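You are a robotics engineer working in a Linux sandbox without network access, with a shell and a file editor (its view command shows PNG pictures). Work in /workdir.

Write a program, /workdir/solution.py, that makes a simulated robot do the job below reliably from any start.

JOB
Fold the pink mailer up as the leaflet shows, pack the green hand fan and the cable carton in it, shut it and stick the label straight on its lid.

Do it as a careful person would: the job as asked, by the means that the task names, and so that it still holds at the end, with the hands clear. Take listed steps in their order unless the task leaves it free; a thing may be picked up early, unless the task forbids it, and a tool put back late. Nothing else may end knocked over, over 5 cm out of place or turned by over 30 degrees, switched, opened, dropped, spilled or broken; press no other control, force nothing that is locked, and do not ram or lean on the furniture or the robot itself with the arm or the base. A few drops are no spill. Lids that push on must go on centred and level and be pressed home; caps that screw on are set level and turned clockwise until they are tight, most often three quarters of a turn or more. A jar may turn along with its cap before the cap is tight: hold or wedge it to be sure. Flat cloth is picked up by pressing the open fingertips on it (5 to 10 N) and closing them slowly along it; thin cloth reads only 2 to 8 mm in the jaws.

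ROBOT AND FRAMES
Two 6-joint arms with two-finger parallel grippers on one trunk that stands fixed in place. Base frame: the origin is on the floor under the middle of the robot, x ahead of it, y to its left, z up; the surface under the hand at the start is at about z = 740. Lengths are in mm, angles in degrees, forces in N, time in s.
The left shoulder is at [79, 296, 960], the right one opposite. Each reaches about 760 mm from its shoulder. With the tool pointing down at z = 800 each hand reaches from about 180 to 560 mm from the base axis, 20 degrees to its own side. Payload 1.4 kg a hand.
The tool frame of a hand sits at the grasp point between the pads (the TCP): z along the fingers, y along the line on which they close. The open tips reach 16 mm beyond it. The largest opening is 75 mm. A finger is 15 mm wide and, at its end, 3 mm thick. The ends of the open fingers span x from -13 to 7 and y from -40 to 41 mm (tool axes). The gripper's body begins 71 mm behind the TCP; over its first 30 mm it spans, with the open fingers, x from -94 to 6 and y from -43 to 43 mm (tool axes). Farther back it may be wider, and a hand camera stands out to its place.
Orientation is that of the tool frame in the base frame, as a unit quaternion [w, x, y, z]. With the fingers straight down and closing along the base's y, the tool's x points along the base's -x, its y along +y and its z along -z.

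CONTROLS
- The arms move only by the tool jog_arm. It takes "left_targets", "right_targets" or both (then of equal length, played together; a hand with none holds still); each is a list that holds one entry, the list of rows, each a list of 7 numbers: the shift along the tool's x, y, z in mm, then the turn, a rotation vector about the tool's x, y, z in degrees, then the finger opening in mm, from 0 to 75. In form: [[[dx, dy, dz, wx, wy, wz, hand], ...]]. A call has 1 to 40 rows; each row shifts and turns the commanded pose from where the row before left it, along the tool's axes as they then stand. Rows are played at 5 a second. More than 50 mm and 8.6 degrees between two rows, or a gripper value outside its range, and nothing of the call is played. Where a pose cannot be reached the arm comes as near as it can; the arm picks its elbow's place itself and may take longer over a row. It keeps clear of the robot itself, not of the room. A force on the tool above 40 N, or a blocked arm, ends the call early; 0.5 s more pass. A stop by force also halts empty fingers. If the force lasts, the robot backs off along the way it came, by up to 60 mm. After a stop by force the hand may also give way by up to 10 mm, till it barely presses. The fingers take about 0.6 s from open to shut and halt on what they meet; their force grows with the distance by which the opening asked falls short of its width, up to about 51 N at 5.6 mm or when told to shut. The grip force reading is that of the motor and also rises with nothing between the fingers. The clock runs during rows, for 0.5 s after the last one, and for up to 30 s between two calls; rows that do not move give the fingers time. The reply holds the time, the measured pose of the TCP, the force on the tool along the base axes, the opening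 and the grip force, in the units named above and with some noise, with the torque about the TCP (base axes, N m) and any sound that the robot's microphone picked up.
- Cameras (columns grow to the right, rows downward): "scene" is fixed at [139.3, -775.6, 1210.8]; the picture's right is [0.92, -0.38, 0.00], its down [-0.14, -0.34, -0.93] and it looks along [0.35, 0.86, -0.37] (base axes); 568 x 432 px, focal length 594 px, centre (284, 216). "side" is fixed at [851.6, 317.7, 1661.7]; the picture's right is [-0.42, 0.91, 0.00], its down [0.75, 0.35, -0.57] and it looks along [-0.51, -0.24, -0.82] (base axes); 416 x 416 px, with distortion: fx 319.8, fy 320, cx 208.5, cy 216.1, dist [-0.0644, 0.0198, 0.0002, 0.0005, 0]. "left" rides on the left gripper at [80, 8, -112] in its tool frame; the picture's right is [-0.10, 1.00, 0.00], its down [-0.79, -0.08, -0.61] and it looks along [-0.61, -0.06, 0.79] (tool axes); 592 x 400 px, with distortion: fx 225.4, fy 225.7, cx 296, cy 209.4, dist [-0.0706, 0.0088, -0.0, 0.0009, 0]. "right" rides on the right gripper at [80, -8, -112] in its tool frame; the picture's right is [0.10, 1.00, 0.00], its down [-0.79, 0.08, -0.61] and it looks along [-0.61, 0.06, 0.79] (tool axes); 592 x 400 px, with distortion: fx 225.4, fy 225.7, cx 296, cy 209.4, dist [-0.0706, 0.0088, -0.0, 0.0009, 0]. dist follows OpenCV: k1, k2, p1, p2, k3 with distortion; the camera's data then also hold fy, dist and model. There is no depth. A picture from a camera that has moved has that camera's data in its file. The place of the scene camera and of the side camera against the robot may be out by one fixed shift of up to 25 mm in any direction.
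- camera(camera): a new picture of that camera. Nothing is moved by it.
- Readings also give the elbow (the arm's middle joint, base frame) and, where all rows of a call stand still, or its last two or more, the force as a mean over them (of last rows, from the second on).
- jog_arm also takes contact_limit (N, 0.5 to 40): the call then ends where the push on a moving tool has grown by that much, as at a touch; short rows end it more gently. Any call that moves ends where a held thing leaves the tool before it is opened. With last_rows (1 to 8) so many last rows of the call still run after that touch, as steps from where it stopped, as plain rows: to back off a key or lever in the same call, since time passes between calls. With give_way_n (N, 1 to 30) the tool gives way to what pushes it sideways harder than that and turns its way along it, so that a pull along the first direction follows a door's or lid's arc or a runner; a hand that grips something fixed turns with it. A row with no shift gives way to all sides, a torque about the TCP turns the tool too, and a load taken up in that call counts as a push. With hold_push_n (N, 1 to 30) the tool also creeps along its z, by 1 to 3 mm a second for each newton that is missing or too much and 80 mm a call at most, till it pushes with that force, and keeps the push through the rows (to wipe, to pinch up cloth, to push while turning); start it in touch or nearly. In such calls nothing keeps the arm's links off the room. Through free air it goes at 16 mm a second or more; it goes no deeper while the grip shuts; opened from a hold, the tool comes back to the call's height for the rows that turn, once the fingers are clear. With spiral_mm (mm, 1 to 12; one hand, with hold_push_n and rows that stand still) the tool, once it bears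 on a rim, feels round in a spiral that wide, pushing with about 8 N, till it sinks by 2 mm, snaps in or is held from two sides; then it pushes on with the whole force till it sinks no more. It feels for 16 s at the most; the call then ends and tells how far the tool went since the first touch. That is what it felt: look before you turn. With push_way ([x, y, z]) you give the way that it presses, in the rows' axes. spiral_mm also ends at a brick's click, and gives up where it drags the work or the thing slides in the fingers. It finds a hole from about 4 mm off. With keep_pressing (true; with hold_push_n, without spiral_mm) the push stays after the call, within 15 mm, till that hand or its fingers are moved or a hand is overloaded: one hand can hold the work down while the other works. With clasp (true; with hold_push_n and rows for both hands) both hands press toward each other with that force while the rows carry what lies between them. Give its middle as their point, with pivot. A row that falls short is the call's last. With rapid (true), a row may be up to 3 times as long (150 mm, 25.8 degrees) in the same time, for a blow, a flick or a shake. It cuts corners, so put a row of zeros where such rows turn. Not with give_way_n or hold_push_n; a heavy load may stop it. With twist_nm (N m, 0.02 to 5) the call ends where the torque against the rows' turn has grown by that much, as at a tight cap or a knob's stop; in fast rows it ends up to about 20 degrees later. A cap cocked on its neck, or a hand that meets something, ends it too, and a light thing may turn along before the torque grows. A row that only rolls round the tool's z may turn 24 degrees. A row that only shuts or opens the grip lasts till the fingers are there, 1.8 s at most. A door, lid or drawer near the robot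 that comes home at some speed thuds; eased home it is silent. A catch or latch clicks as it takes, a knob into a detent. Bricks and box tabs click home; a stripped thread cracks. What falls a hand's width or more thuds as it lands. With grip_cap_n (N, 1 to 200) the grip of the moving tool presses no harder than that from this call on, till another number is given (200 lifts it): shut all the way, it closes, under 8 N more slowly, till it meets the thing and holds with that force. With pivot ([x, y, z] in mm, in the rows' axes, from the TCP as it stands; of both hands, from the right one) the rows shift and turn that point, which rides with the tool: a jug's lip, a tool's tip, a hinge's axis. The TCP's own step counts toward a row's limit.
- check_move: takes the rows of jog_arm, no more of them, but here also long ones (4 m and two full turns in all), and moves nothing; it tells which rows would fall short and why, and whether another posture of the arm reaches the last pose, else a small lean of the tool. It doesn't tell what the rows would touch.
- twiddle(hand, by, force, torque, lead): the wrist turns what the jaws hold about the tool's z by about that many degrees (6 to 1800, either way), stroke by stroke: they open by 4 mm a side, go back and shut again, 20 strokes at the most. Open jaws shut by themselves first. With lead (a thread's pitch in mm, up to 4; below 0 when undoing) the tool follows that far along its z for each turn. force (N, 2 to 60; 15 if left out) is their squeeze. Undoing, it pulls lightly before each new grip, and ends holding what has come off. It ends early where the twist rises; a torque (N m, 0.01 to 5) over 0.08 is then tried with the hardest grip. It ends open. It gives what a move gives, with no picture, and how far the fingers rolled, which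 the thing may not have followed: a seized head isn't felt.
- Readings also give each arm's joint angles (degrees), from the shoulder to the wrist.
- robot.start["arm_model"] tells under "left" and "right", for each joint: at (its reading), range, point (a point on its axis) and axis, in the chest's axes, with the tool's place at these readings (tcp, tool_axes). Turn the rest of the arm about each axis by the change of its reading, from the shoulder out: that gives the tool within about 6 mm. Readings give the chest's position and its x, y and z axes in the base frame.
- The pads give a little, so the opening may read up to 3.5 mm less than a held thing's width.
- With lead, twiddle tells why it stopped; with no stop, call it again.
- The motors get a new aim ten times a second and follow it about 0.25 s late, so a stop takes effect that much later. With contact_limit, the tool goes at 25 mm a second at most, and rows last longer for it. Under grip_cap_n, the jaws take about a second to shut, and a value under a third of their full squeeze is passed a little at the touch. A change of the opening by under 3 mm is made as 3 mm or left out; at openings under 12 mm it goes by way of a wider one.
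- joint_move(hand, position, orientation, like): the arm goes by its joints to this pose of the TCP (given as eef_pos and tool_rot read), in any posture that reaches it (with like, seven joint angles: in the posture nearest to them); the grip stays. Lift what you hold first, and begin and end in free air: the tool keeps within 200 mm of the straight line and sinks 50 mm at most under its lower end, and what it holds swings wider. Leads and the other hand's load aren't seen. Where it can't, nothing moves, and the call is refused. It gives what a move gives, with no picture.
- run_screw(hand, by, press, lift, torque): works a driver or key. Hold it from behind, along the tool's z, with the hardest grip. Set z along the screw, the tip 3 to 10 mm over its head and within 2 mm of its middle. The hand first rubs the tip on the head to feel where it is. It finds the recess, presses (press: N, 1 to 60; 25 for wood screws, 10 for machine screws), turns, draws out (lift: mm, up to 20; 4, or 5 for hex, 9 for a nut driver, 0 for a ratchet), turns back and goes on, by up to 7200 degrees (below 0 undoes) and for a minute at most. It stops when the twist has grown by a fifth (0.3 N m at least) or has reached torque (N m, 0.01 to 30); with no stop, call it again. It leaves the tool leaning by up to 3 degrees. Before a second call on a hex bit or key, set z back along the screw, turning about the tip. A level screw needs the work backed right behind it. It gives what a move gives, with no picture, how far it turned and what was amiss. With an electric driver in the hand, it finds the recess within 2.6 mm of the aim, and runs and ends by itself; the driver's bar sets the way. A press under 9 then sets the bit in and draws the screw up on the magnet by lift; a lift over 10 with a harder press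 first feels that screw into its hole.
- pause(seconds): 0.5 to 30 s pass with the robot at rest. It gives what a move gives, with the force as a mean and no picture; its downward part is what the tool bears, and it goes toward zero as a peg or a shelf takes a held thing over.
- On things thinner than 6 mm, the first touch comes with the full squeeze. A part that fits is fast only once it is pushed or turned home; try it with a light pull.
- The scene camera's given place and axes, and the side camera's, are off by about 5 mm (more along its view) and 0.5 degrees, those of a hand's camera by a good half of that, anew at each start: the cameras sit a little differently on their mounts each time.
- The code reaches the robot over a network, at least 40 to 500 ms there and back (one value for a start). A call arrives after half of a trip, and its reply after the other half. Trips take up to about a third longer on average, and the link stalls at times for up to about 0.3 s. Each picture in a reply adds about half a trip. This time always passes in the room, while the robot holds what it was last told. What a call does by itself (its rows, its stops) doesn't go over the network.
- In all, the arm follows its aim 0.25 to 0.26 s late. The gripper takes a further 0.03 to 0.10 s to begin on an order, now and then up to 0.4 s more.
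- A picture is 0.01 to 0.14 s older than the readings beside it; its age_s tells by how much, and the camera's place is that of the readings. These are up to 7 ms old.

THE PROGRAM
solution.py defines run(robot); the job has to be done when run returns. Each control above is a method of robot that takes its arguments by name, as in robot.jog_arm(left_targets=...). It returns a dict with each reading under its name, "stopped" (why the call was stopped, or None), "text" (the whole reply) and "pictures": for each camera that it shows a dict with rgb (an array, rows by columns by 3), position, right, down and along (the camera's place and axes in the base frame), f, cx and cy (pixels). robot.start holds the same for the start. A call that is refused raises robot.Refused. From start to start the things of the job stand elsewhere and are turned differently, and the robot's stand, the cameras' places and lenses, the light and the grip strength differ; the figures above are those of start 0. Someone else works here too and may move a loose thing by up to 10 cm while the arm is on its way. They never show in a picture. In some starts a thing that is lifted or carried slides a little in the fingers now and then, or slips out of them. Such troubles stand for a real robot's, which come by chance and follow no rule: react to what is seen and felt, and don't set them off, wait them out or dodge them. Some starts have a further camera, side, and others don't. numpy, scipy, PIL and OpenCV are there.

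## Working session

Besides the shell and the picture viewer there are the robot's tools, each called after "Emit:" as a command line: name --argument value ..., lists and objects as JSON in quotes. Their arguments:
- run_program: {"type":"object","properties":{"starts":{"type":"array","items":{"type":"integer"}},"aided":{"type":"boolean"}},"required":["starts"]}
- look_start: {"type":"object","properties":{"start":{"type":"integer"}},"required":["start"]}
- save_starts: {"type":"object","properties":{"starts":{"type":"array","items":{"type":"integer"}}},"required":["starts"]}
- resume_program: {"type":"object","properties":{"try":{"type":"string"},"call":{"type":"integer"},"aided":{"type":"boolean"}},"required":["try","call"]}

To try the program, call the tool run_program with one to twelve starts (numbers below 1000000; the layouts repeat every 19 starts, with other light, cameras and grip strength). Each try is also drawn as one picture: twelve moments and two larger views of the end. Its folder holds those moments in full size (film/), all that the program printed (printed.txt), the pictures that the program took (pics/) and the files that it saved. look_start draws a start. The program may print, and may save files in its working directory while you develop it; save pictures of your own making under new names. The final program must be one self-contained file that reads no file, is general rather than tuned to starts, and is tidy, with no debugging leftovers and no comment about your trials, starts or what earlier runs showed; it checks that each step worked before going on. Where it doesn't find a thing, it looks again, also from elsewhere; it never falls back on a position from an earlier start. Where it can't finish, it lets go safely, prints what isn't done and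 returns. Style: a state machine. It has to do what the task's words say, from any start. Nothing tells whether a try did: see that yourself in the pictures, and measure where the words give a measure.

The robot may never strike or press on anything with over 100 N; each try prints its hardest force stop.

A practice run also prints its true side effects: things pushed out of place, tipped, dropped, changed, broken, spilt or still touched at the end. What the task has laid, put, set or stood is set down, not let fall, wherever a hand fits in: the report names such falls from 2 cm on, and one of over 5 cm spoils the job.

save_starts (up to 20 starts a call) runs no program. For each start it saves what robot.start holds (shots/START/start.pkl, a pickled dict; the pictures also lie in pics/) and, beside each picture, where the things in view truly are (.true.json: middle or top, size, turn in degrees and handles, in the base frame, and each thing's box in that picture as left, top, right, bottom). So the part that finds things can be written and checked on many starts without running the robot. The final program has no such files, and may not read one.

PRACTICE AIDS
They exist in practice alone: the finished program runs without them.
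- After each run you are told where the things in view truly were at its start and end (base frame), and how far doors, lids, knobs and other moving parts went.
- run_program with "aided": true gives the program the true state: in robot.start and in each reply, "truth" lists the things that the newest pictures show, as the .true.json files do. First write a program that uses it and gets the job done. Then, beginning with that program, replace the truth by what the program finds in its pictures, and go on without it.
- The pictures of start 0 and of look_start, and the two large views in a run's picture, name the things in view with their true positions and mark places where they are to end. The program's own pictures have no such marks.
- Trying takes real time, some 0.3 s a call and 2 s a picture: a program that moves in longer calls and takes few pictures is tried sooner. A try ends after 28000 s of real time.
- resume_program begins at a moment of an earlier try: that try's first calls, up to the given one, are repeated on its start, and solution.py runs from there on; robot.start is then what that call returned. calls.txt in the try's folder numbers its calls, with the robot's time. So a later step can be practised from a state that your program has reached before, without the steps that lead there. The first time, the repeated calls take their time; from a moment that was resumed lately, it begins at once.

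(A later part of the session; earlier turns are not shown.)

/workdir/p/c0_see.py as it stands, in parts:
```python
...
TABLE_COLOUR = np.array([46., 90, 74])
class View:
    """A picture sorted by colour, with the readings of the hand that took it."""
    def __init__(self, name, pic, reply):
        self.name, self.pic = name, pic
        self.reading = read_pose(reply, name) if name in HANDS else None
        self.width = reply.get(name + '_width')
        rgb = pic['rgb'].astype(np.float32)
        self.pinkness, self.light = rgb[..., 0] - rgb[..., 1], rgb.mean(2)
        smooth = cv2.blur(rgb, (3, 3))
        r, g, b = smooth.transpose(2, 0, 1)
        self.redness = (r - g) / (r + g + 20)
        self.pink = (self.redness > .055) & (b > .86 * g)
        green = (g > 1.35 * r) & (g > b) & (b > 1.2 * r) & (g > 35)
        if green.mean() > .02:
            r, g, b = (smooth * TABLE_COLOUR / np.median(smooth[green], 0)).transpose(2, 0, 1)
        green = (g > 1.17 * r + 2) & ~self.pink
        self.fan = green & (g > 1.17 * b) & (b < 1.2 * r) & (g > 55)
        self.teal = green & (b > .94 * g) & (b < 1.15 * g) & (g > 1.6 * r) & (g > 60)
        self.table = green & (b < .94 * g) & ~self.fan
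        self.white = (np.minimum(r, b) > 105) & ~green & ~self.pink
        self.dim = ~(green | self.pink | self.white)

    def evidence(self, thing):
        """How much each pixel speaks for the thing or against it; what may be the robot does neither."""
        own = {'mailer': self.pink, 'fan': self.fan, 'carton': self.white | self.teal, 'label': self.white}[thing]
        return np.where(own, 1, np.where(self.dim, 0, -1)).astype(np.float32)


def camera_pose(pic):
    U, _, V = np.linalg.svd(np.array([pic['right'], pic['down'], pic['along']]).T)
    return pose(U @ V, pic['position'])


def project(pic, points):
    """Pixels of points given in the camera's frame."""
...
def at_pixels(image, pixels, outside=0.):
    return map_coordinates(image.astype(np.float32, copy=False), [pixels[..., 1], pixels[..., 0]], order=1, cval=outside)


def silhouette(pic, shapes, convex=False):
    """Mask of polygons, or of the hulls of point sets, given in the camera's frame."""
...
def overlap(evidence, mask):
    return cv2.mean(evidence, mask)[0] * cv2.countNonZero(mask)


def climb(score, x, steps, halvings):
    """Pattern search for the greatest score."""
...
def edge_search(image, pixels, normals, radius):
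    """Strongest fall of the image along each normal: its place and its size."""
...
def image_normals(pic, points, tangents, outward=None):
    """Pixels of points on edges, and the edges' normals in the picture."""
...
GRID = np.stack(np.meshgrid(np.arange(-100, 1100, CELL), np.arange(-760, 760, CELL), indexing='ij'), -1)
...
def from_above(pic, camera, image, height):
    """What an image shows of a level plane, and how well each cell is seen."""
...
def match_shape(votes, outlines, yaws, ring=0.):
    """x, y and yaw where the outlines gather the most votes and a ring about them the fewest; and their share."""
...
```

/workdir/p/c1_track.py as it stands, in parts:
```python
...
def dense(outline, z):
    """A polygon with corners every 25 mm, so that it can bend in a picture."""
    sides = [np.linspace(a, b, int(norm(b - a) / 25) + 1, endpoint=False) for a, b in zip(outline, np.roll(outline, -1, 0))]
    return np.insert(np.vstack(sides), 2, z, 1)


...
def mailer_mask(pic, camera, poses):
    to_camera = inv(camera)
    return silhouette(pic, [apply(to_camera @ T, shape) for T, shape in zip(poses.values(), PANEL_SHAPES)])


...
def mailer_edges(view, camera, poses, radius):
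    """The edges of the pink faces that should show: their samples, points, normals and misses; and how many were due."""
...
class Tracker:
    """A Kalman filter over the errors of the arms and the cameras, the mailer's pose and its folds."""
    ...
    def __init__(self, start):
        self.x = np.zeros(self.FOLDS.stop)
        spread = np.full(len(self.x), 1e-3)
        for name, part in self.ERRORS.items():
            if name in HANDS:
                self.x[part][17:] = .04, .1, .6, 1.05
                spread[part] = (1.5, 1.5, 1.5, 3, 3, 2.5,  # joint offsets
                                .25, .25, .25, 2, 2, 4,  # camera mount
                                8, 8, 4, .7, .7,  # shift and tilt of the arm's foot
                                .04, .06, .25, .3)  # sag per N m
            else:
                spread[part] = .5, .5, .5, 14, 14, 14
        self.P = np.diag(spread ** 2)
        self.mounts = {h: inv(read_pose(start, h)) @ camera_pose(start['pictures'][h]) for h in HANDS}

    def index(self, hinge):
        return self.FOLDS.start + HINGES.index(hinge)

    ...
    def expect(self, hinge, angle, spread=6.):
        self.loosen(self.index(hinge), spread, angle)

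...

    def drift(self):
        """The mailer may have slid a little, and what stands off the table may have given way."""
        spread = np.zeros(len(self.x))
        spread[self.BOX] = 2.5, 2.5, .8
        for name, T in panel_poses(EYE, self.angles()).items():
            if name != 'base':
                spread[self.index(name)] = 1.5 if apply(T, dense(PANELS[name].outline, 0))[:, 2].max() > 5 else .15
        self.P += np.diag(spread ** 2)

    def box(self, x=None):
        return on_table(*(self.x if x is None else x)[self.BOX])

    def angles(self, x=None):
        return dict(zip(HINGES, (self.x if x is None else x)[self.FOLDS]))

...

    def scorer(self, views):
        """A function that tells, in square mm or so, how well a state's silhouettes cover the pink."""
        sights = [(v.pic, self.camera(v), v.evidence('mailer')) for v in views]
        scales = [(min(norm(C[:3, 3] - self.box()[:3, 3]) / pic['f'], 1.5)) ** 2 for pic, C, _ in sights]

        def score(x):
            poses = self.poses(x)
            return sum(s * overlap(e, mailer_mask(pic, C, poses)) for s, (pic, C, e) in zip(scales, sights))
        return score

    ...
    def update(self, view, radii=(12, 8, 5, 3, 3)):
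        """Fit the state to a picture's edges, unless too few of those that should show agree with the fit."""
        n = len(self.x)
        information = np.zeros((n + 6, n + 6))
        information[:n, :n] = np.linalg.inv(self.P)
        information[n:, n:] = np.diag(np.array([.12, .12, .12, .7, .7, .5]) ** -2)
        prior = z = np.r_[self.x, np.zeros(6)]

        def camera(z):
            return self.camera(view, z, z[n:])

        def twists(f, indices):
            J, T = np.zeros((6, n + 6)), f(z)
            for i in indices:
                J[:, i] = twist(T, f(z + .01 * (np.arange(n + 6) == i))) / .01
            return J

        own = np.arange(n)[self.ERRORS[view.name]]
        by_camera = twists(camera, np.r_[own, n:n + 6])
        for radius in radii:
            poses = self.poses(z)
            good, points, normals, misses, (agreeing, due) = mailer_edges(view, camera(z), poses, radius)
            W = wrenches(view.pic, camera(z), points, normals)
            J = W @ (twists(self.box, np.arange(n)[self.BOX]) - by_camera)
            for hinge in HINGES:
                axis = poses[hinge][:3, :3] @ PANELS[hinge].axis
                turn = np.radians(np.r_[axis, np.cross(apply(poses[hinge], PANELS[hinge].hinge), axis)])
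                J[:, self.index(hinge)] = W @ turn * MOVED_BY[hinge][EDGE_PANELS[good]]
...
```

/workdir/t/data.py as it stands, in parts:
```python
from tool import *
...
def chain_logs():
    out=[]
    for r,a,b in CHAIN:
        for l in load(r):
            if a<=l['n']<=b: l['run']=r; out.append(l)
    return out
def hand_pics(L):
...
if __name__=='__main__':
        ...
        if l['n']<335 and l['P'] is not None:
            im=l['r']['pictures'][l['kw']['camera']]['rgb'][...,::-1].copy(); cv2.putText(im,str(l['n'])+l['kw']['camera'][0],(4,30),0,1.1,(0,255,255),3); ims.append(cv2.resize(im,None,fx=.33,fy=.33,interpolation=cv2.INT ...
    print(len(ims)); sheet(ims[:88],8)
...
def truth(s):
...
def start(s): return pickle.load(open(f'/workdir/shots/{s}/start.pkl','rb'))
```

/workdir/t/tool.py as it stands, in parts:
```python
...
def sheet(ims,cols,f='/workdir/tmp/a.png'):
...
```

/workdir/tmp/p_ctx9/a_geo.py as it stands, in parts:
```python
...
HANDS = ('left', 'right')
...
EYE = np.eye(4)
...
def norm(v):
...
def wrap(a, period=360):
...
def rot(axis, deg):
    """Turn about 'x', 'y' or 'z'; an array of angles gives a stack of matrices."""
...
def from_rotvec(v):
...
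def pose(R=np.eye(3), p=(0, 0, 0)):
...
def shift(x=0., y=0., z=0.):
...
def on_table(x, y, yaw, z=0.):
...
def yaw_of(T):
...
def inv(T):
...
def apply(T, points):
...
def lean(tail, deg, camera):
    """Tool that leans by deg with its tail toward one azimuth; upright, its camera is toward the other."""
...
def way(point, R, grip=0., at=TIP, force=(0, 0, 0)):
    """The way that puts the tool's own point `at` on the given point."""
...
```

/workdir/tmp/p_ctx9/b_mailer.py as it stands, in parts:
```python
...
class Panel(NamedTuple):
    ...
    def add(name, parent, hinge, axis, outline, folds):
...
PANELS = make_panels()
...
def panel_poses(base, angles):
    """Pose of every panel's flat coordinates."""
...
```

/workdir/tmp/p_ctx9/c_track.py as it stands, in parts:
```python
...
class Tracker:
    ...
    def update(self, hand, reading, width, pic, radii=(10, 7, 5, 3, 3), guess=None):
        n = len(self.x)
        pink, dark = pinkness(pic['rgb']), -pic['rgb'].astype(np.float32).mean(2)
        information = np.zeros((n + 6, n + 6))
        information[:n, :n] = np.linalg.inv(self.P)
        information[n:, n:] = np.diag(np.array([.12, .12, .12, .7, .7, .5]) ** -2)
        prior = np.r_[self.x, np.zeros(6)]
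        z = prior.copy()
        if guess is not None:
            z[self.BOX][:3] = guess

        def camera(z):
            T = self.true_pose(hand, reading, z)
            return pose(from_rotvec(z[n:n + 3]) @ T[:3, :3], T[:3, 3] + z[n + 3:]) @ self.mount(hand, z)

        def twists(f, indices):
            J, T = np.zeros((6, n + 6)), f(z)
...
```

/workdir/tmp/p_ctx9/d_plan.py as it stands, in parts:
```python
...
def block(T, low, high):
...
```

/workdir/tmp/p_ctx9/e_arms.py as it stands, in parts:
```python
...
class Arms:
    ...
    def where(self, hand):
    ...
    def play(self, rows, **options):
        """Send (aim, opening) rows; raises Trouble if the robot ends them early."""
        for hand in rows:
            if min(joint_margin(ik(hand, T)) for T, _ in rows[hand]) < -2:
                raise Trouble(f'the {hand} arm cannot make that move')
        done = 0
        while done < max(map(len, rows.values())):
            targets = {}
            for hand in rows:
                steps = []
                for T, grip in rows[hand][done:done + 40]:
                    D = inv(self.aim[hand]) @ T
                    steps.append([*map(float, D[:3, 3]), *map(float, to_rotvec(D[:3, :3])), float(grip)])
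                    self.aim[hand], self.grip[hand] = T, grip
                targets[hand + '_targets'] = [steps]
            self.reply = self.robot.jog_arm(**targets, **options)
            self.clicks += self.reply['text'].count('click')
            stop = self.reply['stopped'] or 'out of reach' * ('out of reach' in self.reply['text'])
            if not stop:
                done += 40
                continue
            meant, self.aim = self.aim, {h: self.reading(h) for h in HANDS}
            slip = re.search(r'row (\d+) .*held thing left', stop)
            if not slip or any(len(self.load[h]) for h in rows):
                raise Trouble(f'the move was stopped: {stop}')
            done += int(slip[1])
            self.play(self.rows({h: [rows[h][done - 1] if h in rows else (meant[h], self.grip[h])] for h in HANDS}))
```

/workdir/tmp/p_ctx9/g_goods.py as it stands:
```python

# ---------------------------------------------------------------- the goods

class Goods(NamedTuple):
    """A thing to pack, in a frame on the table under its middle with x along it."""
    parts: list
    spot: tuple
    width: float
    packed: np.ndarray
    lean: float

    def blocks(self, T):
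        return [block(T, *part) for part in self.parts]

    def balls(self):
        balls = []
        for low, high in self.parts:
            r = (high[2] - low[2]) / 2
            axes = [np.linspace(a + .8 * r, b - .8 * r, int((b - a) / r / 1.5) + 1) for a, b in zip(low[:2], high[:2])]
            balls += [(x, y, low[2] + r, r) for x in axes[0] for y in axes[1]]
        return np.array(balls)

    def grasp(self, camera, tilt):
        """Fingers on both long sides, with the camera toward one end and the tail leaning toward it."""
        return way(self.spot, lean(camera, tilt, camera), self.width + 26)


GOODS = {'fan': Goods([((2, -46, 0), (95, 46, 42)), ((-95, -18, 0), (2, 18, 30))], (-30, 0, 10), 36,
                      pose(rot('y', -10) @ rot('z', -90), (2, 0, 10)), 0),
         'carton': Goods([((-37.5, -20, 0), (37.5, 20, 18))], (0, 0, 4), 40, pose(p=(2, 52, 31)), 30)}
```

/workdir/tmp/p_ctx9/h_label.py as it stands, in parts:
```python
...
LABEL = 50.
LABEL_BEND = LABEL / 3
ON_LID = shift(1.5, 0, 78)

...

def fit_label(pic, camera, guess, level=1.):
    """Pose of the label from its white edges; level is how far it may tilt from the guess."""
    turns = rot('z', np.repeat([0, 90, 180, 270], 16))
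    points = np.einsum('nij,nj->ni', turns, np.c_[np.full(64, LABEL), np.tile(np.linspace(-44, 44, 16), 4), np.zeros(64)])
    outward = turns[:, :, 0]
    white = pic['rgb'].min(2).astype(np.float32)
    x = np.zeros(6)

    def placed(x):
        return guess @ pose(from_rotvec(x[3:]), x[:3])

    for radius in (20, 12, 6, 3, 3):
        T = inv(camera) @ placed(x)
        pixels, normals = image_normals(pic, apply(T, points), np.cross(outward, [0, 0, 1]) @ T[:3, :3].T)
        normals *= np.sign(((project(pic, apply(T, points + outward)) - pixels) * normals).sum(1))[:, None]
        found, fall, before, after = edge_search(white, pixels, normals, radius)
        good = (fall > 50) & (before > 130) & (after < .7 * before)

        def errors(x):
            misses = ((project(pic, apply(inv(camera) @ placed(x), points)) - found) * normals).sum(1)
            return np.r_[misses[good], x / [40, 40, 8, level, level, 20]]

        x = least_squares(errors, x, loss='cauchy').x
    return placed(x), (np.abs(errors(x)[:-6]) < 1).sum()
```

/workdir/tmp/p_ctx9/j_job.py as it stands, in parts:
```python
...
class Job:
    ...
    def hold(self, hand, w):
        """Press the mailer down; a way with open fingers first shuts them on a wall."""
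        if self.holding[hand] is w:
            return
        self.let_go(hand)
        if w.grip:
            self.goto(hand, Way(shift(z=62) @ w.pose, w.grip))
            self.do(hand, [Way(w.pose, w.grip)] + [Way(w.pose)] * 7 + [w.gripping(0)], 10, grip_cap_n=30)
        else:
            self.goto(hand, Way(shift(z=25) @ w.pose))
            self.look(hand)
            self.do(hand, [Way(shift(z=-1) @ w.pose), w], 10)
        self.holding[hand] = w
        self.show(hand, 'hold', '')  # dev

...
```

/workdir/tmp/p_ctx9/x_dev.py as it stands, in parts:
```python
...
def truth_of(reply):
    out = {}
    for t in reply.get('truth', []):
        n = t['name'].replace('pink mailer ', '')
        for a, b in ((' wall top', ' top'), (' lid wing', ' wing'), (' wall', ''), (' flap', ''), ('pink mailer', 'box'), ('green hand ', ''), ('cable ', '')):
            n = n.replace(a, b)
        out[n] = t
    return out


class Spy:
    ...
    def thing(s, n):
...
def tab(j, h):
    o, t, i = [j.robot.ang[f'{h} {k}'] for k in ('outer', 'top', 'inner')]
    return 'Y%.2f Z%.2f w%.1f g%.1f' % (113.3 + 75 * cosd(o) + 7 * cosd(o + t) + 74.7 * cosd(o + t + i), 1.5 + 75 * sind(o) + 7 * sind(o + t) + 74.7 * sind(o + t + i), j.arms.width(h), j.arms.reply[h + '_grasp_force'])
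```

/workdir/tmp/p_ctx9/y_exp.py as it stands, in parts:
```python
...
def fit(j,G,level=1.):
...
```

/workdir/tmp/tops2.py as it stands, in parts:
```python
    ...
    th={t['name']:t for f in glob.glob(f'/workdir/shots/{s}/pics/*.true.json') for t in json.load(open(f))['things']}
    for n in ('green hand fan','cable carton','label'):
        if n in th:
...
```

View /workdir/tmp/a.png

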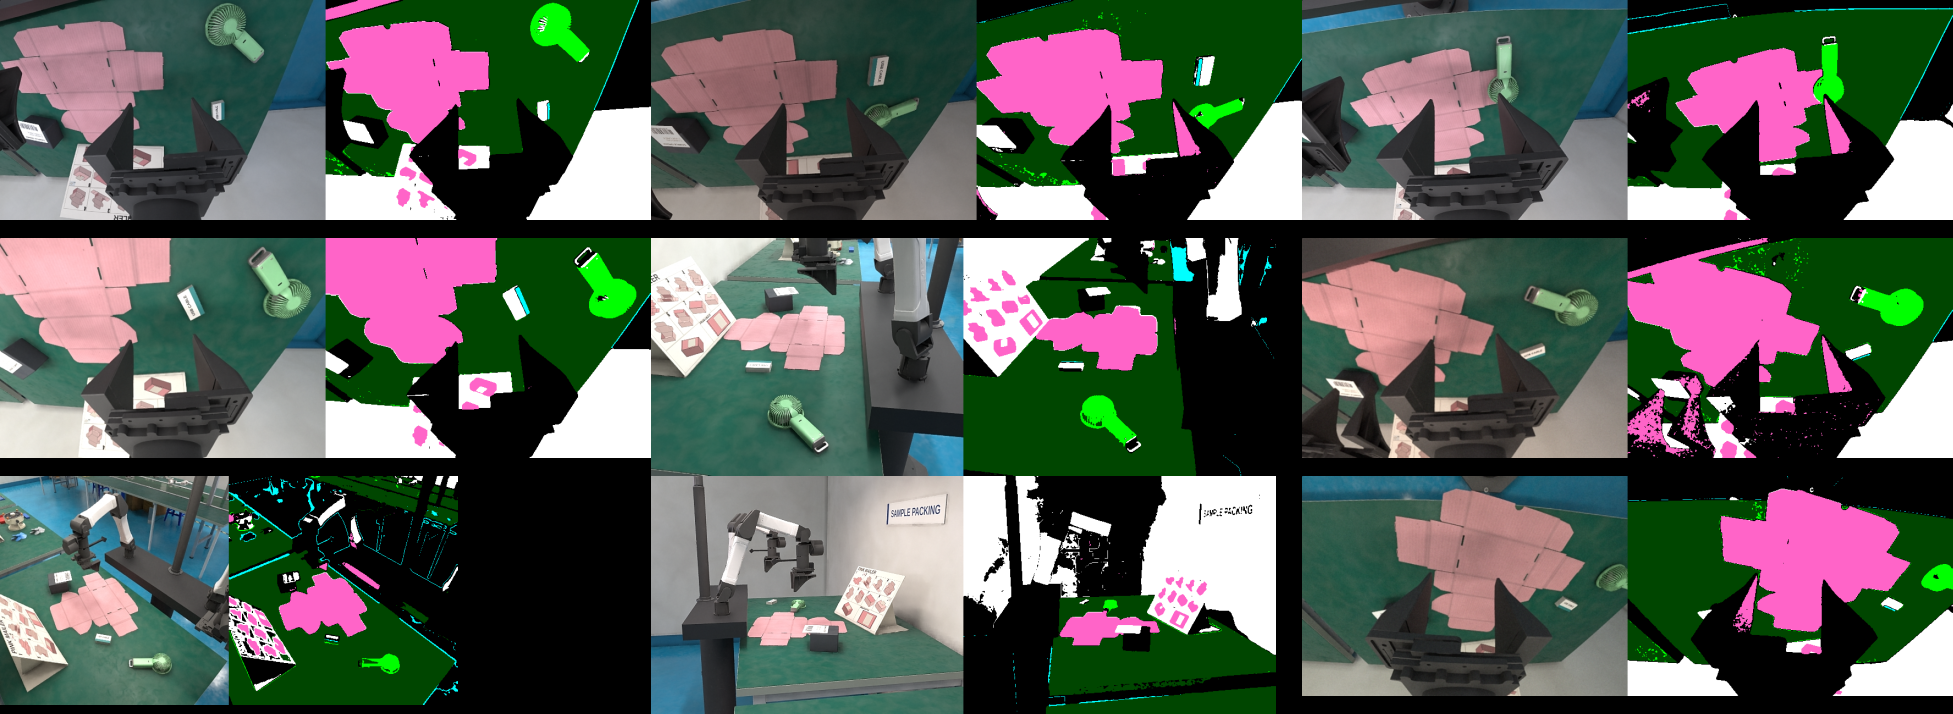

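```bash
cd /workdir/t && cat > o14.py <<'E'
from data import *
def norm_(pic):
    sm=cv2.blur(pic['rgb'].astype(np.float32),(3,3)); r,g,b=sm.transpose(2,0,1); green=(g>1.35*r)&(g>b)&(b>1.2*r)&(g>35)
    return sm,(np.median(sm[green],0) if green.mean()>.02 else None)
for s in range(19):
    st=start(s); row=[]
    for k,p in st['pictures'].items():
        sm,t=norm_(p); v=View(k,p,st); pk=sm[v.pink&(sm[...,0]>100)]
        row.append(f"{k[:2]} t{np.int32(t)} p{np.int32(np.median(pk,0))}"+(f" f{np.int32(sm[260:300,235:250].mean((0,1)))}" if k in HANDS else ''))
    if s<10: print(s,' | '.join(row))
L=chain_logs(); ims=[]
for l in hand_pics(L)[::9][:12]:
    k=l['kw']['camera']; p=l['r']['pictures'][k]; sm,t=norm_(p); v=View(k,p,l['arms']); r=sm[...,0]; m=p['rgb'][...,::-1].copy()
    m[v.pink&(r<90)]=(0,255,255); m[v.pink&(r<70)]=(0,128,255); m[v.pink&(r<55)]=(255,0,0); cv2.putText(m,str(t if t is None else np.int32(t)),(4,30),0,.8,(0,255,255),2); ims.append(cv2.resize(m,None,fx=.6,fy=.6,interpolation=cv2.INTER_AREA))
sheet(ims,4)
E
python3 o14.py
```

```text
0 sc t[41 81 71] p[193 143 152] | ri t[ 52 102  96] p[216 162 181] f[149 127 135] | le t[37 78 70] p[186 138 152] f[93 88 89] | si t[46 83 74] p[206 151 161]
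1 sc t[47 80 67] p[194 138 138] | ri t[41 75 64] p[171 119 124] f[36 60 52] | le t[29 58 48] p[152 105 108] f[53 46 44] | si t[49 90 76] p[208 154 155]
2 sc t[ 54 105  87] p[232 171 173] | ri t[ 67 120 102] p[243 181 184] f[ 78 116 100] | le t[46 90 73] p[239 171 168] f[102 105  95] | si t[ 62 110  90] p[227 166 164]
3 sc t[42 84 74] p[187 143 147] | ri t[47 91 84] p[182 135 150] f[39 72 67] | le t[47 90 80] p[204 149 159] f[135 107 113] | si t[35 77 67] p[177 132 139]
4 sc t[43 78 63] p[228 163 158] | ri t[ 58 104  86] p[232 167 166] f[52 81 71] | le t[49 91 73] p[253 178 176] f[124 109 102] | si t[40 85 68] p[213 152 151]
5 sc t[43 80 66] p[178 128 126] | ri t[41 83 67] p[185 133 131] f[35 66 54] | le t[41 81 65] p[207 149 146] f[38 58 50] | si t[39 80 63] p[189 135 131]
6 sc t[ 54 107  88] p[246 186 187] | ri t[ 68 128 110] p[254 203 209] f[58 93 82] | le t[ 69 135 117] p[253 214 222] f[55 96 86] | si t[ 56 105  86] p[251 187 187]
7 sc t[42 82 65] p[194 141 137] | ri t[ 55 107  85] p[246 182 178] f[ 96 114  98] | le t[52 95 75] p[226 167 161] f[43 71 58] | si t[ 69 115  95] p[249 188 186]
8 sc t[47 80 67] p[195 139 140] | ri t[ 64 118  96] p[240 169 167] f[ 70 101  84] | le t[44 88 71] p[222 156 156] f[74 71 66] | si t[49 89 71] p[224 159 154]
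9 sc t[39 80 65] p[194 138 138] | ri t[44 85 70] p[200 139 139] f[43 71 59] | le t[46 93 78] p[247 179 184] f[151 151 145] | si t[ 61 101  86] p[231 169 171]
```

View /workdir/tmp/a.png

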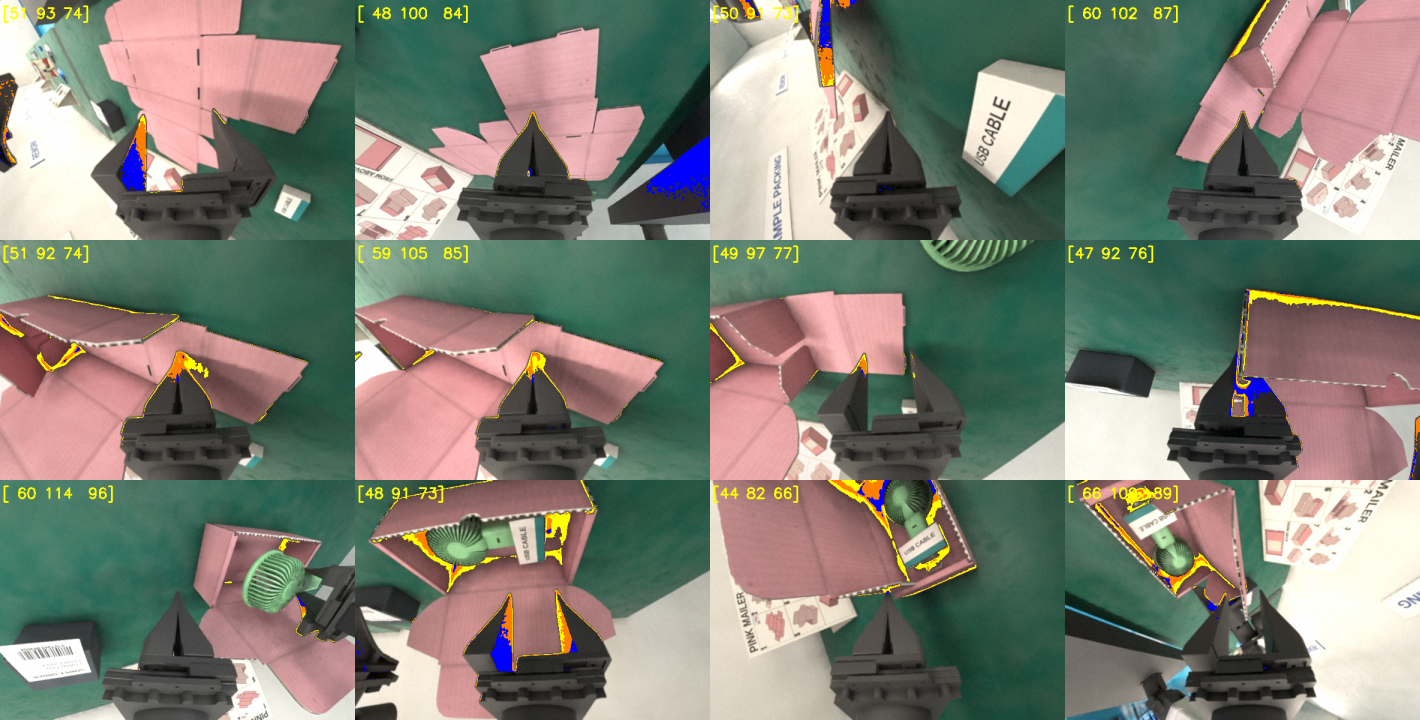

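```bash
cd /workdir && df -h . | tail -1 && du -sh runs && ls runs/090_start2 runs/090_start2/pics | head -30 && head -c 600 runs/090_start2/calls.txt && cp -r p tmp/p_ctx10 && cd t && cat > o15.py <<'E'
from data import *
L=chain_logs(); ims=[]
for l in L:
    if l['call']=='camera' and l['run']=='090': 
        im=list(l['r']['pictures'].values())[0]['rgb'][...,::-1].copy(); cv2.putText(im,str(l['n']),(4,30),0,1,(0,255,255),2)
        if l['kw']['camera']=='right': ims.append(cv2.resize(im,None,fx=.7,fy=.7))
sheet(ims[:12],4)
for l in L:
    if l['call']=='jog_arm' and l['n']<300 and l['rows'].get('grip_cap_n',200)<100: print(l['n'],l['rows']['grip_cap_n'],[(l['r'][h+'_width'],l['r'][h+'_grasp_force']) for h in HANDS if h+'_targets' in l['rows']])
E
python3 o15.py
```

```text
/dev/vda        252G  3.3G   78G   4% /
1.7G	runs
runs/090_start2:
calls.txt
film
film.png
log.pkl
pics
printed.txt
snaps.pkl
solution.py

runs/090_start2/pics:
394_scene.json
394_scene.png
396_right.json
396_right.png
399_scene.json
399_scene.png
401_scene.json
401_scene.png
403_scene.json
403_scene.png
405_scene.json
405_scene.png
407_scene.json
407_scene.png
408_right.json
408_right.png
410_right.json
410_right.png
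411_scene.json
1 2.8 s jog_arm
2 3.1 s camera
3 5.6 s jog_arm
4 5.9 s camera
5 9.6 s jog_arm
6 9.9 s camera
7 13.6 s jog_arm
8 13.9 s camera
9 16.4 s jog_arm
10 16.7 s camera
11 19.1 s jog_arm
12 19.4 s camera
13 21.6 s jog_arm
14 21.9 s camera
15 24.2 s jog_arm
16 24.6 s camera
17 28.7 s jog_arm
18 30.5 s jog_arm
19 30.9 s camera
20 31.4 s camera
21 35.0 s jog_arm
22 35.3 s camera
23 39.1 s jog_arm
24 39.4 s camera
25 42.1 s jog_arm
26 44.3 s jog_arm
27 45.7 s jog_arm
28 47.5 s jog_arm
29 47.8 s camera
30 48.3 s camera
31 51.2 s jog_arm
32 54.4 s jog_arm
33 57.0 s jog_arm
34 57.3 s camera
35 61.1 s jog_armTraceback (most recent call last):
  File "/workdir/t/o15.py", line 9, in <module>
    if l['call']=='jog_arm' and l['n']<300 and l['rows'].get('grip_cap_n',200)<100: print(l['n'],l['rows']['grip_cap_n'],[(l['r'][h+'_width'],l['r'][h+'_grasp_force']) for h in HANDS if h+'_targets' in l['rows']])
                                               ~^^^^^^^^
KeyError: 'rows'
```

View /workdir/tmp/a.png

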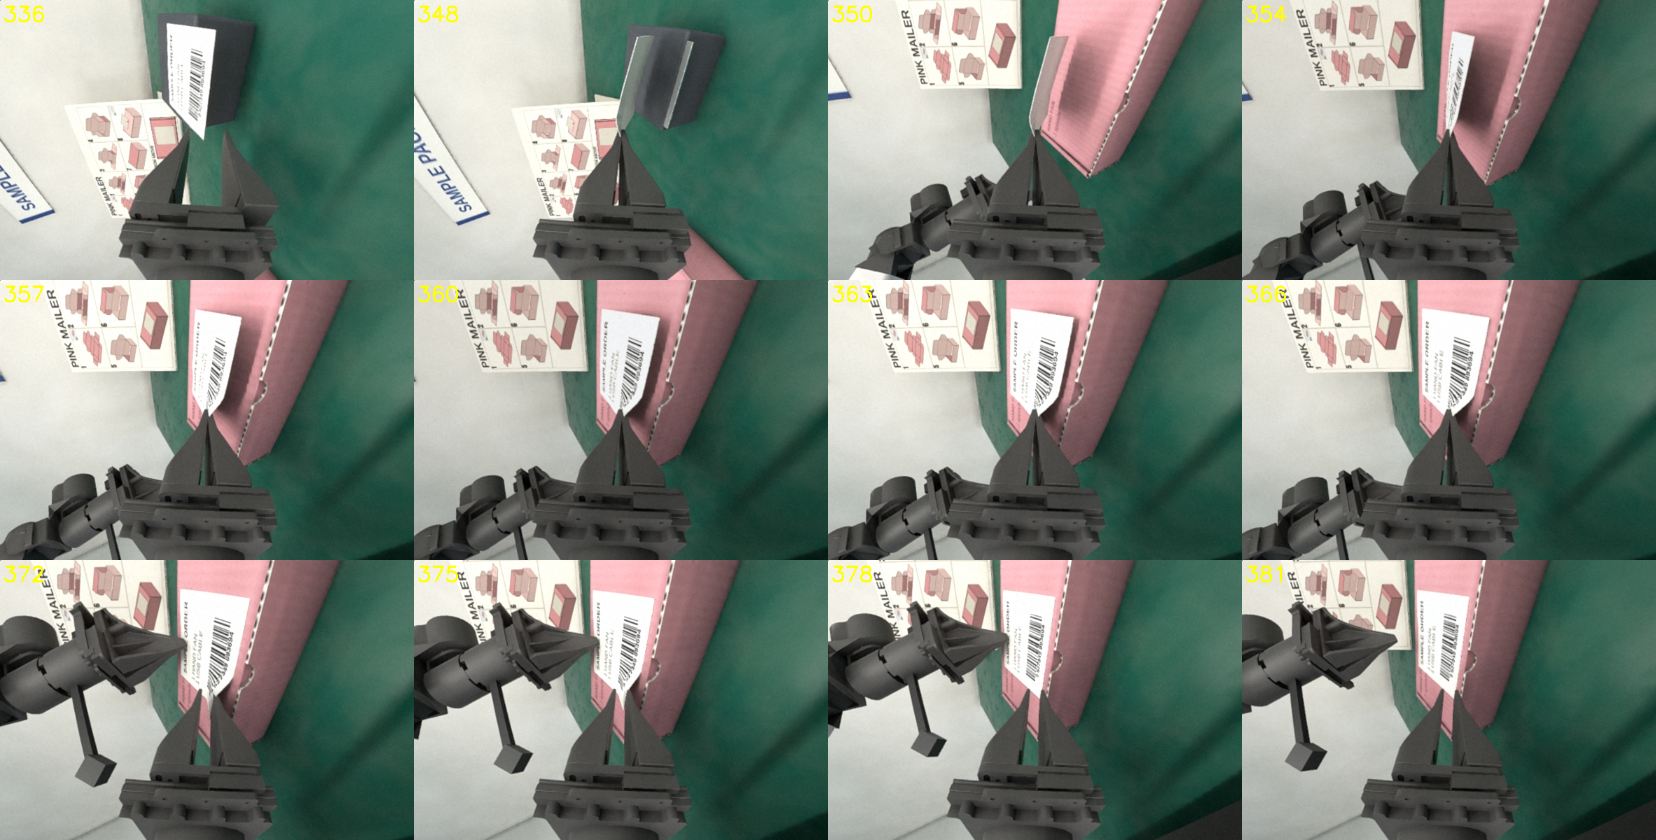

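```bash
cd /workdir && python3 - <<'E'
import re
f='p/c0_see.py'; s=open(f).read()
a=s.index("        self.pink = (self.redness"); b=s.index("def camera_pose")
s=s[:a]+'''        pink = (self.redness > .055) & (b > .86 * g)
        green = (g > 1.35 * r) & (g > b) & (b > 1.2 * r) & (g > 35)
        if green.mean() > .02:
            r, g, b = (smooth * TABLE_COLOUR / np.median(smooth[green], 0)).transpose(2, 0, 1)
        self.pink = pink & (r > 70)
        green = (g > 1.17 * r + 2) & ~pink
        self.fan = green & (g > 1.17 * b) & (b < 1.2 * r) & (g > 55)
        self.teal = green & (b > .94 * g) & (b < 1.15 * g) & (g > 1.6 * r) & (g > 60)
        self.table = green & (b < .94 * g) & ~self.fan
        self.white = (np.minimum(r, b) > 105) & ~green & ~pink
        self.dim = ~(green | self.pink | self.white)

    def evidence(self, thing):
        """How much each pixel speaks for the thing or against it; what may be the robot does so less."""
        own = {'mailer': self.pink, 'fan': self.fan, 'carton': self.white | self.teal, 'label': self.white}[thing]
        return np.select([own, self.dim, self.white], [1, 0, -.5], -1).astype(np.float32)


'''+s[b:]
open(f,'w').write(s)

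f='p/c1_track.py'; s=open(f).read()
a=s.index("    def drift(self):"); b=s.index("    def box(self, x=None)")
s=s[:a]+'''    def lock(self, angles):
        """These folds are now held fast by others."""
        for hinge, angle in angles.items():
            self.expect(hinge, angle, 1)
        self.locked |= set(angles)

    def drift(self):
        """The mailer may have slid a little, and what stands off the table may have given way."""
        spread = np.zeros(len(self.x))
        spread[self.BOX] = 2.5, 2.5, .8
        for name, T in panel_poses(EYE, self.angles()).items():
            if name != 'base' and name not in self.locked:
                spread[self.index(name)] = 1.2 if apply(T, dense(PANELS[name].outline, 0))[:, 2].max() > 8 else .15
        self.P += np.diag(spread ** 2)

'''+s[b:]
s=s.replace("        self.P = np.diag(spread ** 2)\n        self.mounts","        self.P = np.diag(spread ** 2)\n        self.locked = set()\n        self.mounts")
a=s.index("    def scorer(self"); b=s.index("        n = len(self.x)\n        information")
s=s[:a]+'''    def from_above(self, views, image, height):
        """What the views together show of a level plane; image(view) is what each one shows."""
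        maps, weights = zip(*(from_above(v.pic, self.camera(v), image(v), height) for v in views))
        return (np.array(maps) * weights).sum(0) / (np.sum(weights, 0) + .03)

    def scorer(self, views, thing, near):
        """A function that tells how well, in square mm or so, the masks that it is given cover the thing."""
        sights = [(v.pic, self.camera(v), v.evidence(thing)) for v in views]
        scales = [np.clip(norm(C[:3, 3] - near[:3, 3]) / pic['f'], .7, 1.5) ** 2 for pic, C, _ in sights]
        return lambda mask: sum(s * overlap(e, mask(pic, C)) for s, (pic, C, e) in zip(scales, sights))

    def cover(self, views):
        score = self.scorer(views, 'mailer', self.box())

        def covered(x):
            poses = self.poses(x)
            return score(lambda pic, camera: mailer_mask(pic, camera, poses))
        return covered

    def scan(self, views, hinge, low, high):
        """Try a range of angles of a fold, in case it is far from where it was expected."""
        covered, i = self.cover(views), self.index(hinge)
        turns = [0, *np.arange(low, high, 3.) - self.x[i]]
        scores = [covered(self.x + turn * (np.arange(len(self.x)) == i)) - 20 * abs(turn) for turn in turns]
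        if abs(turns[np.argmax(scores)]) > 5:
            self.expect(hinge, self.x[i] + turns[np.argmax(scores)])

    def search(self, views, reach):
        """The place where the mailer covers the most pink, so far around where it was."""
        covered = self.cover(views)

        def placed(place):
            return covered(np.r_[self.x[:self.BOX.start], place, self.x[self.FOLDS]])
        steps = np.arange(-reach, reach + 1, 40)
        seeds = sorted((self.x[self.BOX] + [x, y, 0] for x in steps for y in steps), key=placed)[-2:]
        return max((climb(placed, seed, (16, 16, 6), 4) for seed in seeds), key=lambda found: found[1])[0]

    def update(self, view, seed=None):
        """Fit the state to a picture's edges, unless too few of those that should show agree with the fit."""
'''+s[b:]
s=s.replace("        prior = z = np.r_[self.x, np.zeros(6)]\n","""        prior = np.r_[self.x, np.zeros(6)]
        z = prior if seed is None else np.r_[prior[:self.BOX.start], seed, prior[self.BOX.stop:]]
""")
s=s.replace("for radius in radii:","for radius in (12, 8, 5, 3, 3):")
open(f,'w').write(s)

open('p/g_goods.py','w').write('''

# ---------------------------------------------------------------- the goods

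def prism(outline, low, high):
    return np.array([(x, y, z) for x, y in outline for z in (low, high)], float)


def oblong(x0, x1, half):
    return np.array([(x0, -half), (x1, -half), (x1, half), (x0, half)], float)


class Goods(NamedTuple):
    """A thing to pack, in a frame on the table under its middle with x along it."""
    parts: list
    looks: list
    spot: tuple
    width: float
    packed: np.ndarray
    lean: float
    turns: tuple

    def blocks(self, T):
        return [block(T, *part) for part in self.parts]

    def balls(self):
        balls = []
        for low, high in self.parts:
            r = (high[2] - low[2]) / 2
            axes = [np.linspace(a + .8 * r, b - .8 * r, int((b - a) / r / 1.5) + 1) for a, b in zip(low[:2], high[:2])]
            balls += [(x, y, low[2] + r, r) for x in axes[0] for y in axes[1]]
        return np.array(balls)

    def grasp(self, camera, tilt, sideways=0):
        """Fingers on both long sides, with the camera toward one end and the tail leaning toward it."""
        return way(np.add(self.spot, (0, 0, abs(sideways) / 2)), rot('x', sideways) @ lean(camera, tilt, camera), self.width + 26)

    def mask(self, pic, camera, T):
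        return silhouette(pic, [apply(inv(camera) @ T, hull) for hull in self.looks], convex=True)


FAN_HEAD = rot('z', np.arange(0, 360, 20))[:, :2, 0] * 45 + [48.5, 0]
GOODS = {'fan': Goods([((2, -46, 0), (95, 46, 42)), ((-95, -18, 0), (2, 18, 30))],
                      [prism(FAN_HEAD, 10, 32), prism(oblong(-78, 10, 17), 4, 28)],
                      (-30, 0, 10), 36, pose(rot('y', -10) @ rot('z', -90), (2, 0, 10)), 0, (0,)),
         'carton': Goods([((-37.5, -20, 0), (37.5, 20, 18))], [prism(oblong(-37.5, 37.5, 20), 0, 18)],
                         (0, 0, 4), 40, pose(p=(2, 52, 31)), 30, (0, 180))}
IN_REACH = (norm(GRID - (60, 150)) < 800) & (GRID[..., 0] > 150)


def find_goods(tracker, views, name, where=IN_REACH):
    """Pose of a thing that lies on the table, or None."""
    goods = GOODS[name]
    votes = tracker.from_above(views, lambda v: v.evidence(name), goods.looks[0][:, 2].max() - 5)
    outlines = [hull[::2, :2] for hull in goods.looks]
    place, share = match_shape(np.where(where, votes, -1), outlines, np.arange(0, 360 / len(goods.turns), 12), 30)
    print('match', name, place, round(share, 2))  # dev
    return fit_goods(tracker, views, name, on_table(*place))[0] if share > .8 else None


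def fit_goods(tracker, views, name, guess):
    """Pose near a guess where the thing's outline covers the most of its colour, and the share of that colour in it."""
    goods, score = GOODS[name], tracker.scorer(views, name, guess)

    def placed(x):
        return guess @ pose(rot('z', x[2]), (*x[:2], 0))

    x, best = climb(lambda x: score(lambda pic, camera: goods.mask(pic, camera, placed(x))), (0, 0, 0), (8, 8, 8), 5)
    camera = tracker.camera(views[-1])
    return placed(x), cv2.mean(views[-1].evidence(name), goods.mask(views[-1].pic, camera, placed(x)))[0]
''')
f='p/h_label.py'; s=open(f).read()
s=s.replace("ON_LID = shift(1.5, 0, 78)","ON_LID = shift(5, 0, 78)\nFEEDER = ((-28, -62, -75), (95, 62, 1))")
a=s.index("def fit_label")
s=s[:a]+'''def find_label(tracker, views):
    """Pose of the label on its feeder, roughly, or None."""
    votes = tracker.from_above(views, lambda v: v.evidence('label'), 75)
    place, share = match_shape(np.where(IN_REACH[:, ::-1], votes, -1), [oblong(-LABEL, LABEL, LABEL)], np.arange(-45, 46, 5), 24)
    print('match label', place, round(share, 2))  # dev
    return on_table(*place, 75) if share > .7 else None


def fit_label(pic, camera, guess):
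    """Pose of a level label from its white edges, and how many of their points agree."""
    turns = rot('z', np.repeat([0, 90, 180, 270], 16))
    points = np.einsum('nij,nj->ni', turns, np.c_[np.full(64, LABEL), np.tile(np.linspace(-44, 44, 16), 4), np.zeros(64)])
    outward = turns[:, :, 0]
    white = pic['rgb'].min(2).astype(np.float32)
    x = np.zeros(6)

    def placed(x):
        return guess @ pose(from_rotvec(x[3:]), x[:3])

    for radius in (20, 12, 6, 3, 3):
        T = inv(camera) @ placed(x)
        pixels, normals = image_normals(pic, apply(T, points), np.cross(outward, [0, 0, 1]) @ T[:3, :3].T, outward @ T[:3, :3].T)
        found, fall = edge_search(white, pixels, normals, radius)
        before, after = (at_pixels(white, found + d * normals) for d in (-1.5, 2))
        good = (fall > 40) & (before > 110) & (after < .75 * before)

        def errors(x):
            misses = ((project(pic, apply(inv(camera) @ placed(x), points)) - found) * normals).sum(1)
            return np.r_[misses[good], x / [40, 40, 8, 1, 1, 20]]

        x = least_squares(errors, x, loss='cauchy').x
    return placed(x), (np.abs(errors(x)[:-6]) < 1).sum()
'''
open(f,'w').write(s)
E
cd t && cat > o16.py <<'E'
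from data import *
import time
for s in range(19):
    st=start(s); t=Tracker(st); T=truth(s); t0=time.time()
    views=[View(k,p,st) for k,p in st['pictures'].items()]
    pl,q=match_shape(t.from_above(views,lambda v:v.evidence('mailer'),3),[p.outline for p in PANELS.values()],np.arange(-60,61,4),30)
    t.place(pl,30); res=[]
    for v in views: res.append((t.update(v,t.search([v],0)),*map(int,t.fit)))
    b=T['pink mailer']; off=t.x[t.BOX]-[*b['centre'][:2],wrap(b['yaw']+90)]
    out=f"{s} q{q:.1f} {res} off{off}"
    import io,contextlib
    for n,k,a in (('fan','green hand fan',90),('carton','cable carton',0),('label','label',90)):
        buf=io.StringIO()
        with contextlib.redirect_stdout(buf): G=find_label(t,views) if n=='label' else find_goods(t,views,n)
        Tb=t.box()@inv(on_table(*b['centre'][:2],b['yaw']+90))@on_table(*T[k]['centre'][:2],T[k]['yaw']+a)
        out+=f" {n[0]}{buf.getvalue().split()[-1]}"+('-' if G is None else str(np.int32(np.round([*(inv(Tb)@G)[:2,3],wrap(yaw_of(inv(Tb)@G),180 if n=='carton' else 360)]))))
    print(out.replace('True, ','').replace('False, ','F'),'%.0fs'%(time.time()-t0))
E
python3 o16.py
```

```text
0 q1.3 [(310, 357), (311, 311), (304, 305), (382, 384)] off[ 4.2 -3.1 -0.2] f1.59[7 0 1] c1.43[0 0 0] l1.28[ 0  2 -2] 4s
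1 q1.5 [(390, 394), (317, 317), (333, 336), (266, 321)] off[ 1.9  5.8 -0.4] f1.49[ 2 -3 -2] c1.58[-2  0  0] l1.19[-1  3  1] 4s
2 q1.4 [(377, 388), (337, 341), (261, 263), (373, 381)] off[-8.3  0.1  0.4] f1.57[ 6  1 -1] c1.42[-2  4 -5] l1.41[-2  3 -3] 4s
3 q1.2 [(343, 374), (268, 297), (291, 317), (334, 340)] off[2.  0.1 1. ] f1.43[2 1 0] c1.02[ 381 -173  -63] l1.17[-1  5 -2] 3s
4 q1.2 [(313, 360), (302, 303), (299, 299), (249, 335)] off[ 0.8 -2.9 -0.1] f1.66[ 4 -5 -1] c1.45[ 5  4 -1] l1.2[-6  1  4] 3s
5 q1.5 [(325, 360), (319, 321), (256, 262), (357, 380)] off[ 2.9  1.3 -0. ] f1.38[ 7  0 -2] c0.97[-1  2  2] l1.01[3 4 0] 3s
6 q1.4 [(369, 376), (255, 306), (F2, 236), (373, 377)] off[-2.9 -0.2 -0.6] f0.89[ 3 -1 -1] c1.08[-463 -239  -30] l1.02[5 5 1] 2s
7 q1.3 [(325, 367), (255, 259), (207, 212), (368, 374)] off[ 1.3  3.4 -0.5] f1.28[4 7 2] c1.41[3 2 6] l1.31[1 5 4] 2s
8 q1.4 [(396, 400), (317, 323), (301, 303), (305, 311)] off[-4.2  0.   0.3] f1.7[ 2  0 -1] c1.1[-27 289  50] l0.82[ -4 405  45] 2s
9 q1.3 [(293, 299), (239, 239), (194, 195), (257, 262)] off[ 9.7  1.9 -0.3] f1.59[-2  3  0] c1.48[ 4 -1  1] l1.2[4 4 3] 2s
10 q1.5 [(334, 377), (292, 297), (296, 301), (336, 342)] off[ 2.1 -2.3  0.2] f1.48[7 3 0] c1.22[ 103 -592   34] l1.36[0 1 0] 3s
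11 q1.2 [(356, 382), (276, 279), (275, 279), (301, 307)] off[2.1 1.2 0.4] f1.56[ 5  0 -2] c1.24[-1 -1 -2] l1.3[ 1  7 -3] 4s
12 q1.5 [(364, 387), (338, 343), (294, 331), (335, 382)] off[-4.9 -0.8  0.1] f1.52[ 4 -2 -1] c1.24[ 0 -2  2] l0.8[-4 -1 -4] 3s
13 q1.2 [(277, 292), (259, 263), (270, 286), (301, 305)] off[8.4 1.4 0.5] f1.62[-4 -1  0] c1.37[-2  1 -1] l1.05[-4  1  4] 4s
14 q1.3 [(351, 386), (189, 191), (299, 303), (261, 305)] off[ 4.6 -0.3 -0.2] f1.44[ 5 -2  0] c1.62[2 2 2] l1.08[ 4  4 -3] 2s
15 q1.4 [(340, 353), (317, 318), (315, 320), (327, 331)] off[ 1.  -5.9 -0. ] f0.99[-4  1  2] c1.52[3 0 1] l0.87[-526  686   29] 3s
16 q1.3 [(341, 347), (246, 249), (200, 206), (327, 344)] off[3.1 2.2 0.1] f1.21[-1 -1  0] c1.5[2 5 5] l1.4[2 5 2] 2s
17 q1.3 [(386, 393), (235, 237), (286, 291), (303, 313)] off[3.6 5.1 0.4] f1.61[5 0 0] c1.19[6 4 1] l0.62- 2s
18 q1.4 [(362, 371), (308, 310), (267, 269), (235, 314)] off[ 1.3  2.  -0.1] f1.65[ 6 -3  0] c1.14[-214  182  -61] l1.16[ 1  5 -1] 2s
```

```bash
cd /workdir/t && cat >> data.py <<'E'
def over(v,t,text='',sc=1):
    im=v.pic['rgb'][...,::-1].copy(); C=t.camera(v); good,P,N,m,_=mailer_edges(v,C,t.poses(),3)
    cs,_=cv2.findContours(mailer_mask(v.pic,C,t.poses()),cv2.RETR_LIST,cv2.CHAIN_APPROX_NONE); cv2.drawContours(im,cs,-1,(255,0,0),1)
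    for p,e in zip(project(v.pic,apply(inv(C),P)),m): cv2.circle(im,tuple(np.int32(p)),1,(0,255,255) if abs(e)<1.5 else (0,0,255),-1)
    cv2.putText(im,str(text),(4,26),0,.8,(0,255,255),2); return cv2.resize(im,None,fx=sc,fy=sc,interpolation=cv2.INTER_AREA)
def masks(v):
    m=np.zeros_like(v.pic['rgb'])
    for mask,c in ((v.table,(0,70,0)),(v.fan,(0,255,0)),(v.teal,(255,255,0)),(v.white,(255,255,255)),(v.pink,(200,100,255))): m[mask]=c
    return m
E
cat > o17.py <<'E'
from data import *
st=start(6); t=Tracker(st); v=View('left',st['pictures']['left'],st); t.place([427,-28,6],30); print(t.search([v],0)); print(v.pic['rgb'][150,60:300:20])
sheet([over(v,t),masks(v)],2)
E
python3 o17.py
```

```text
[ 245.  -170.   -29.2]
[[ 75 137 118]
 [ 89 130 116]
 [180 163 166]
 [ 68 137 119]
 [ 78 141 124]
 [ 66 136 119]
 [ 70 136 118]
 [ 73 136 119]
 [ 64 131 114]
 [ 69 132 116]
 [ 56 122 107]
 [ 53 114  99]]
```

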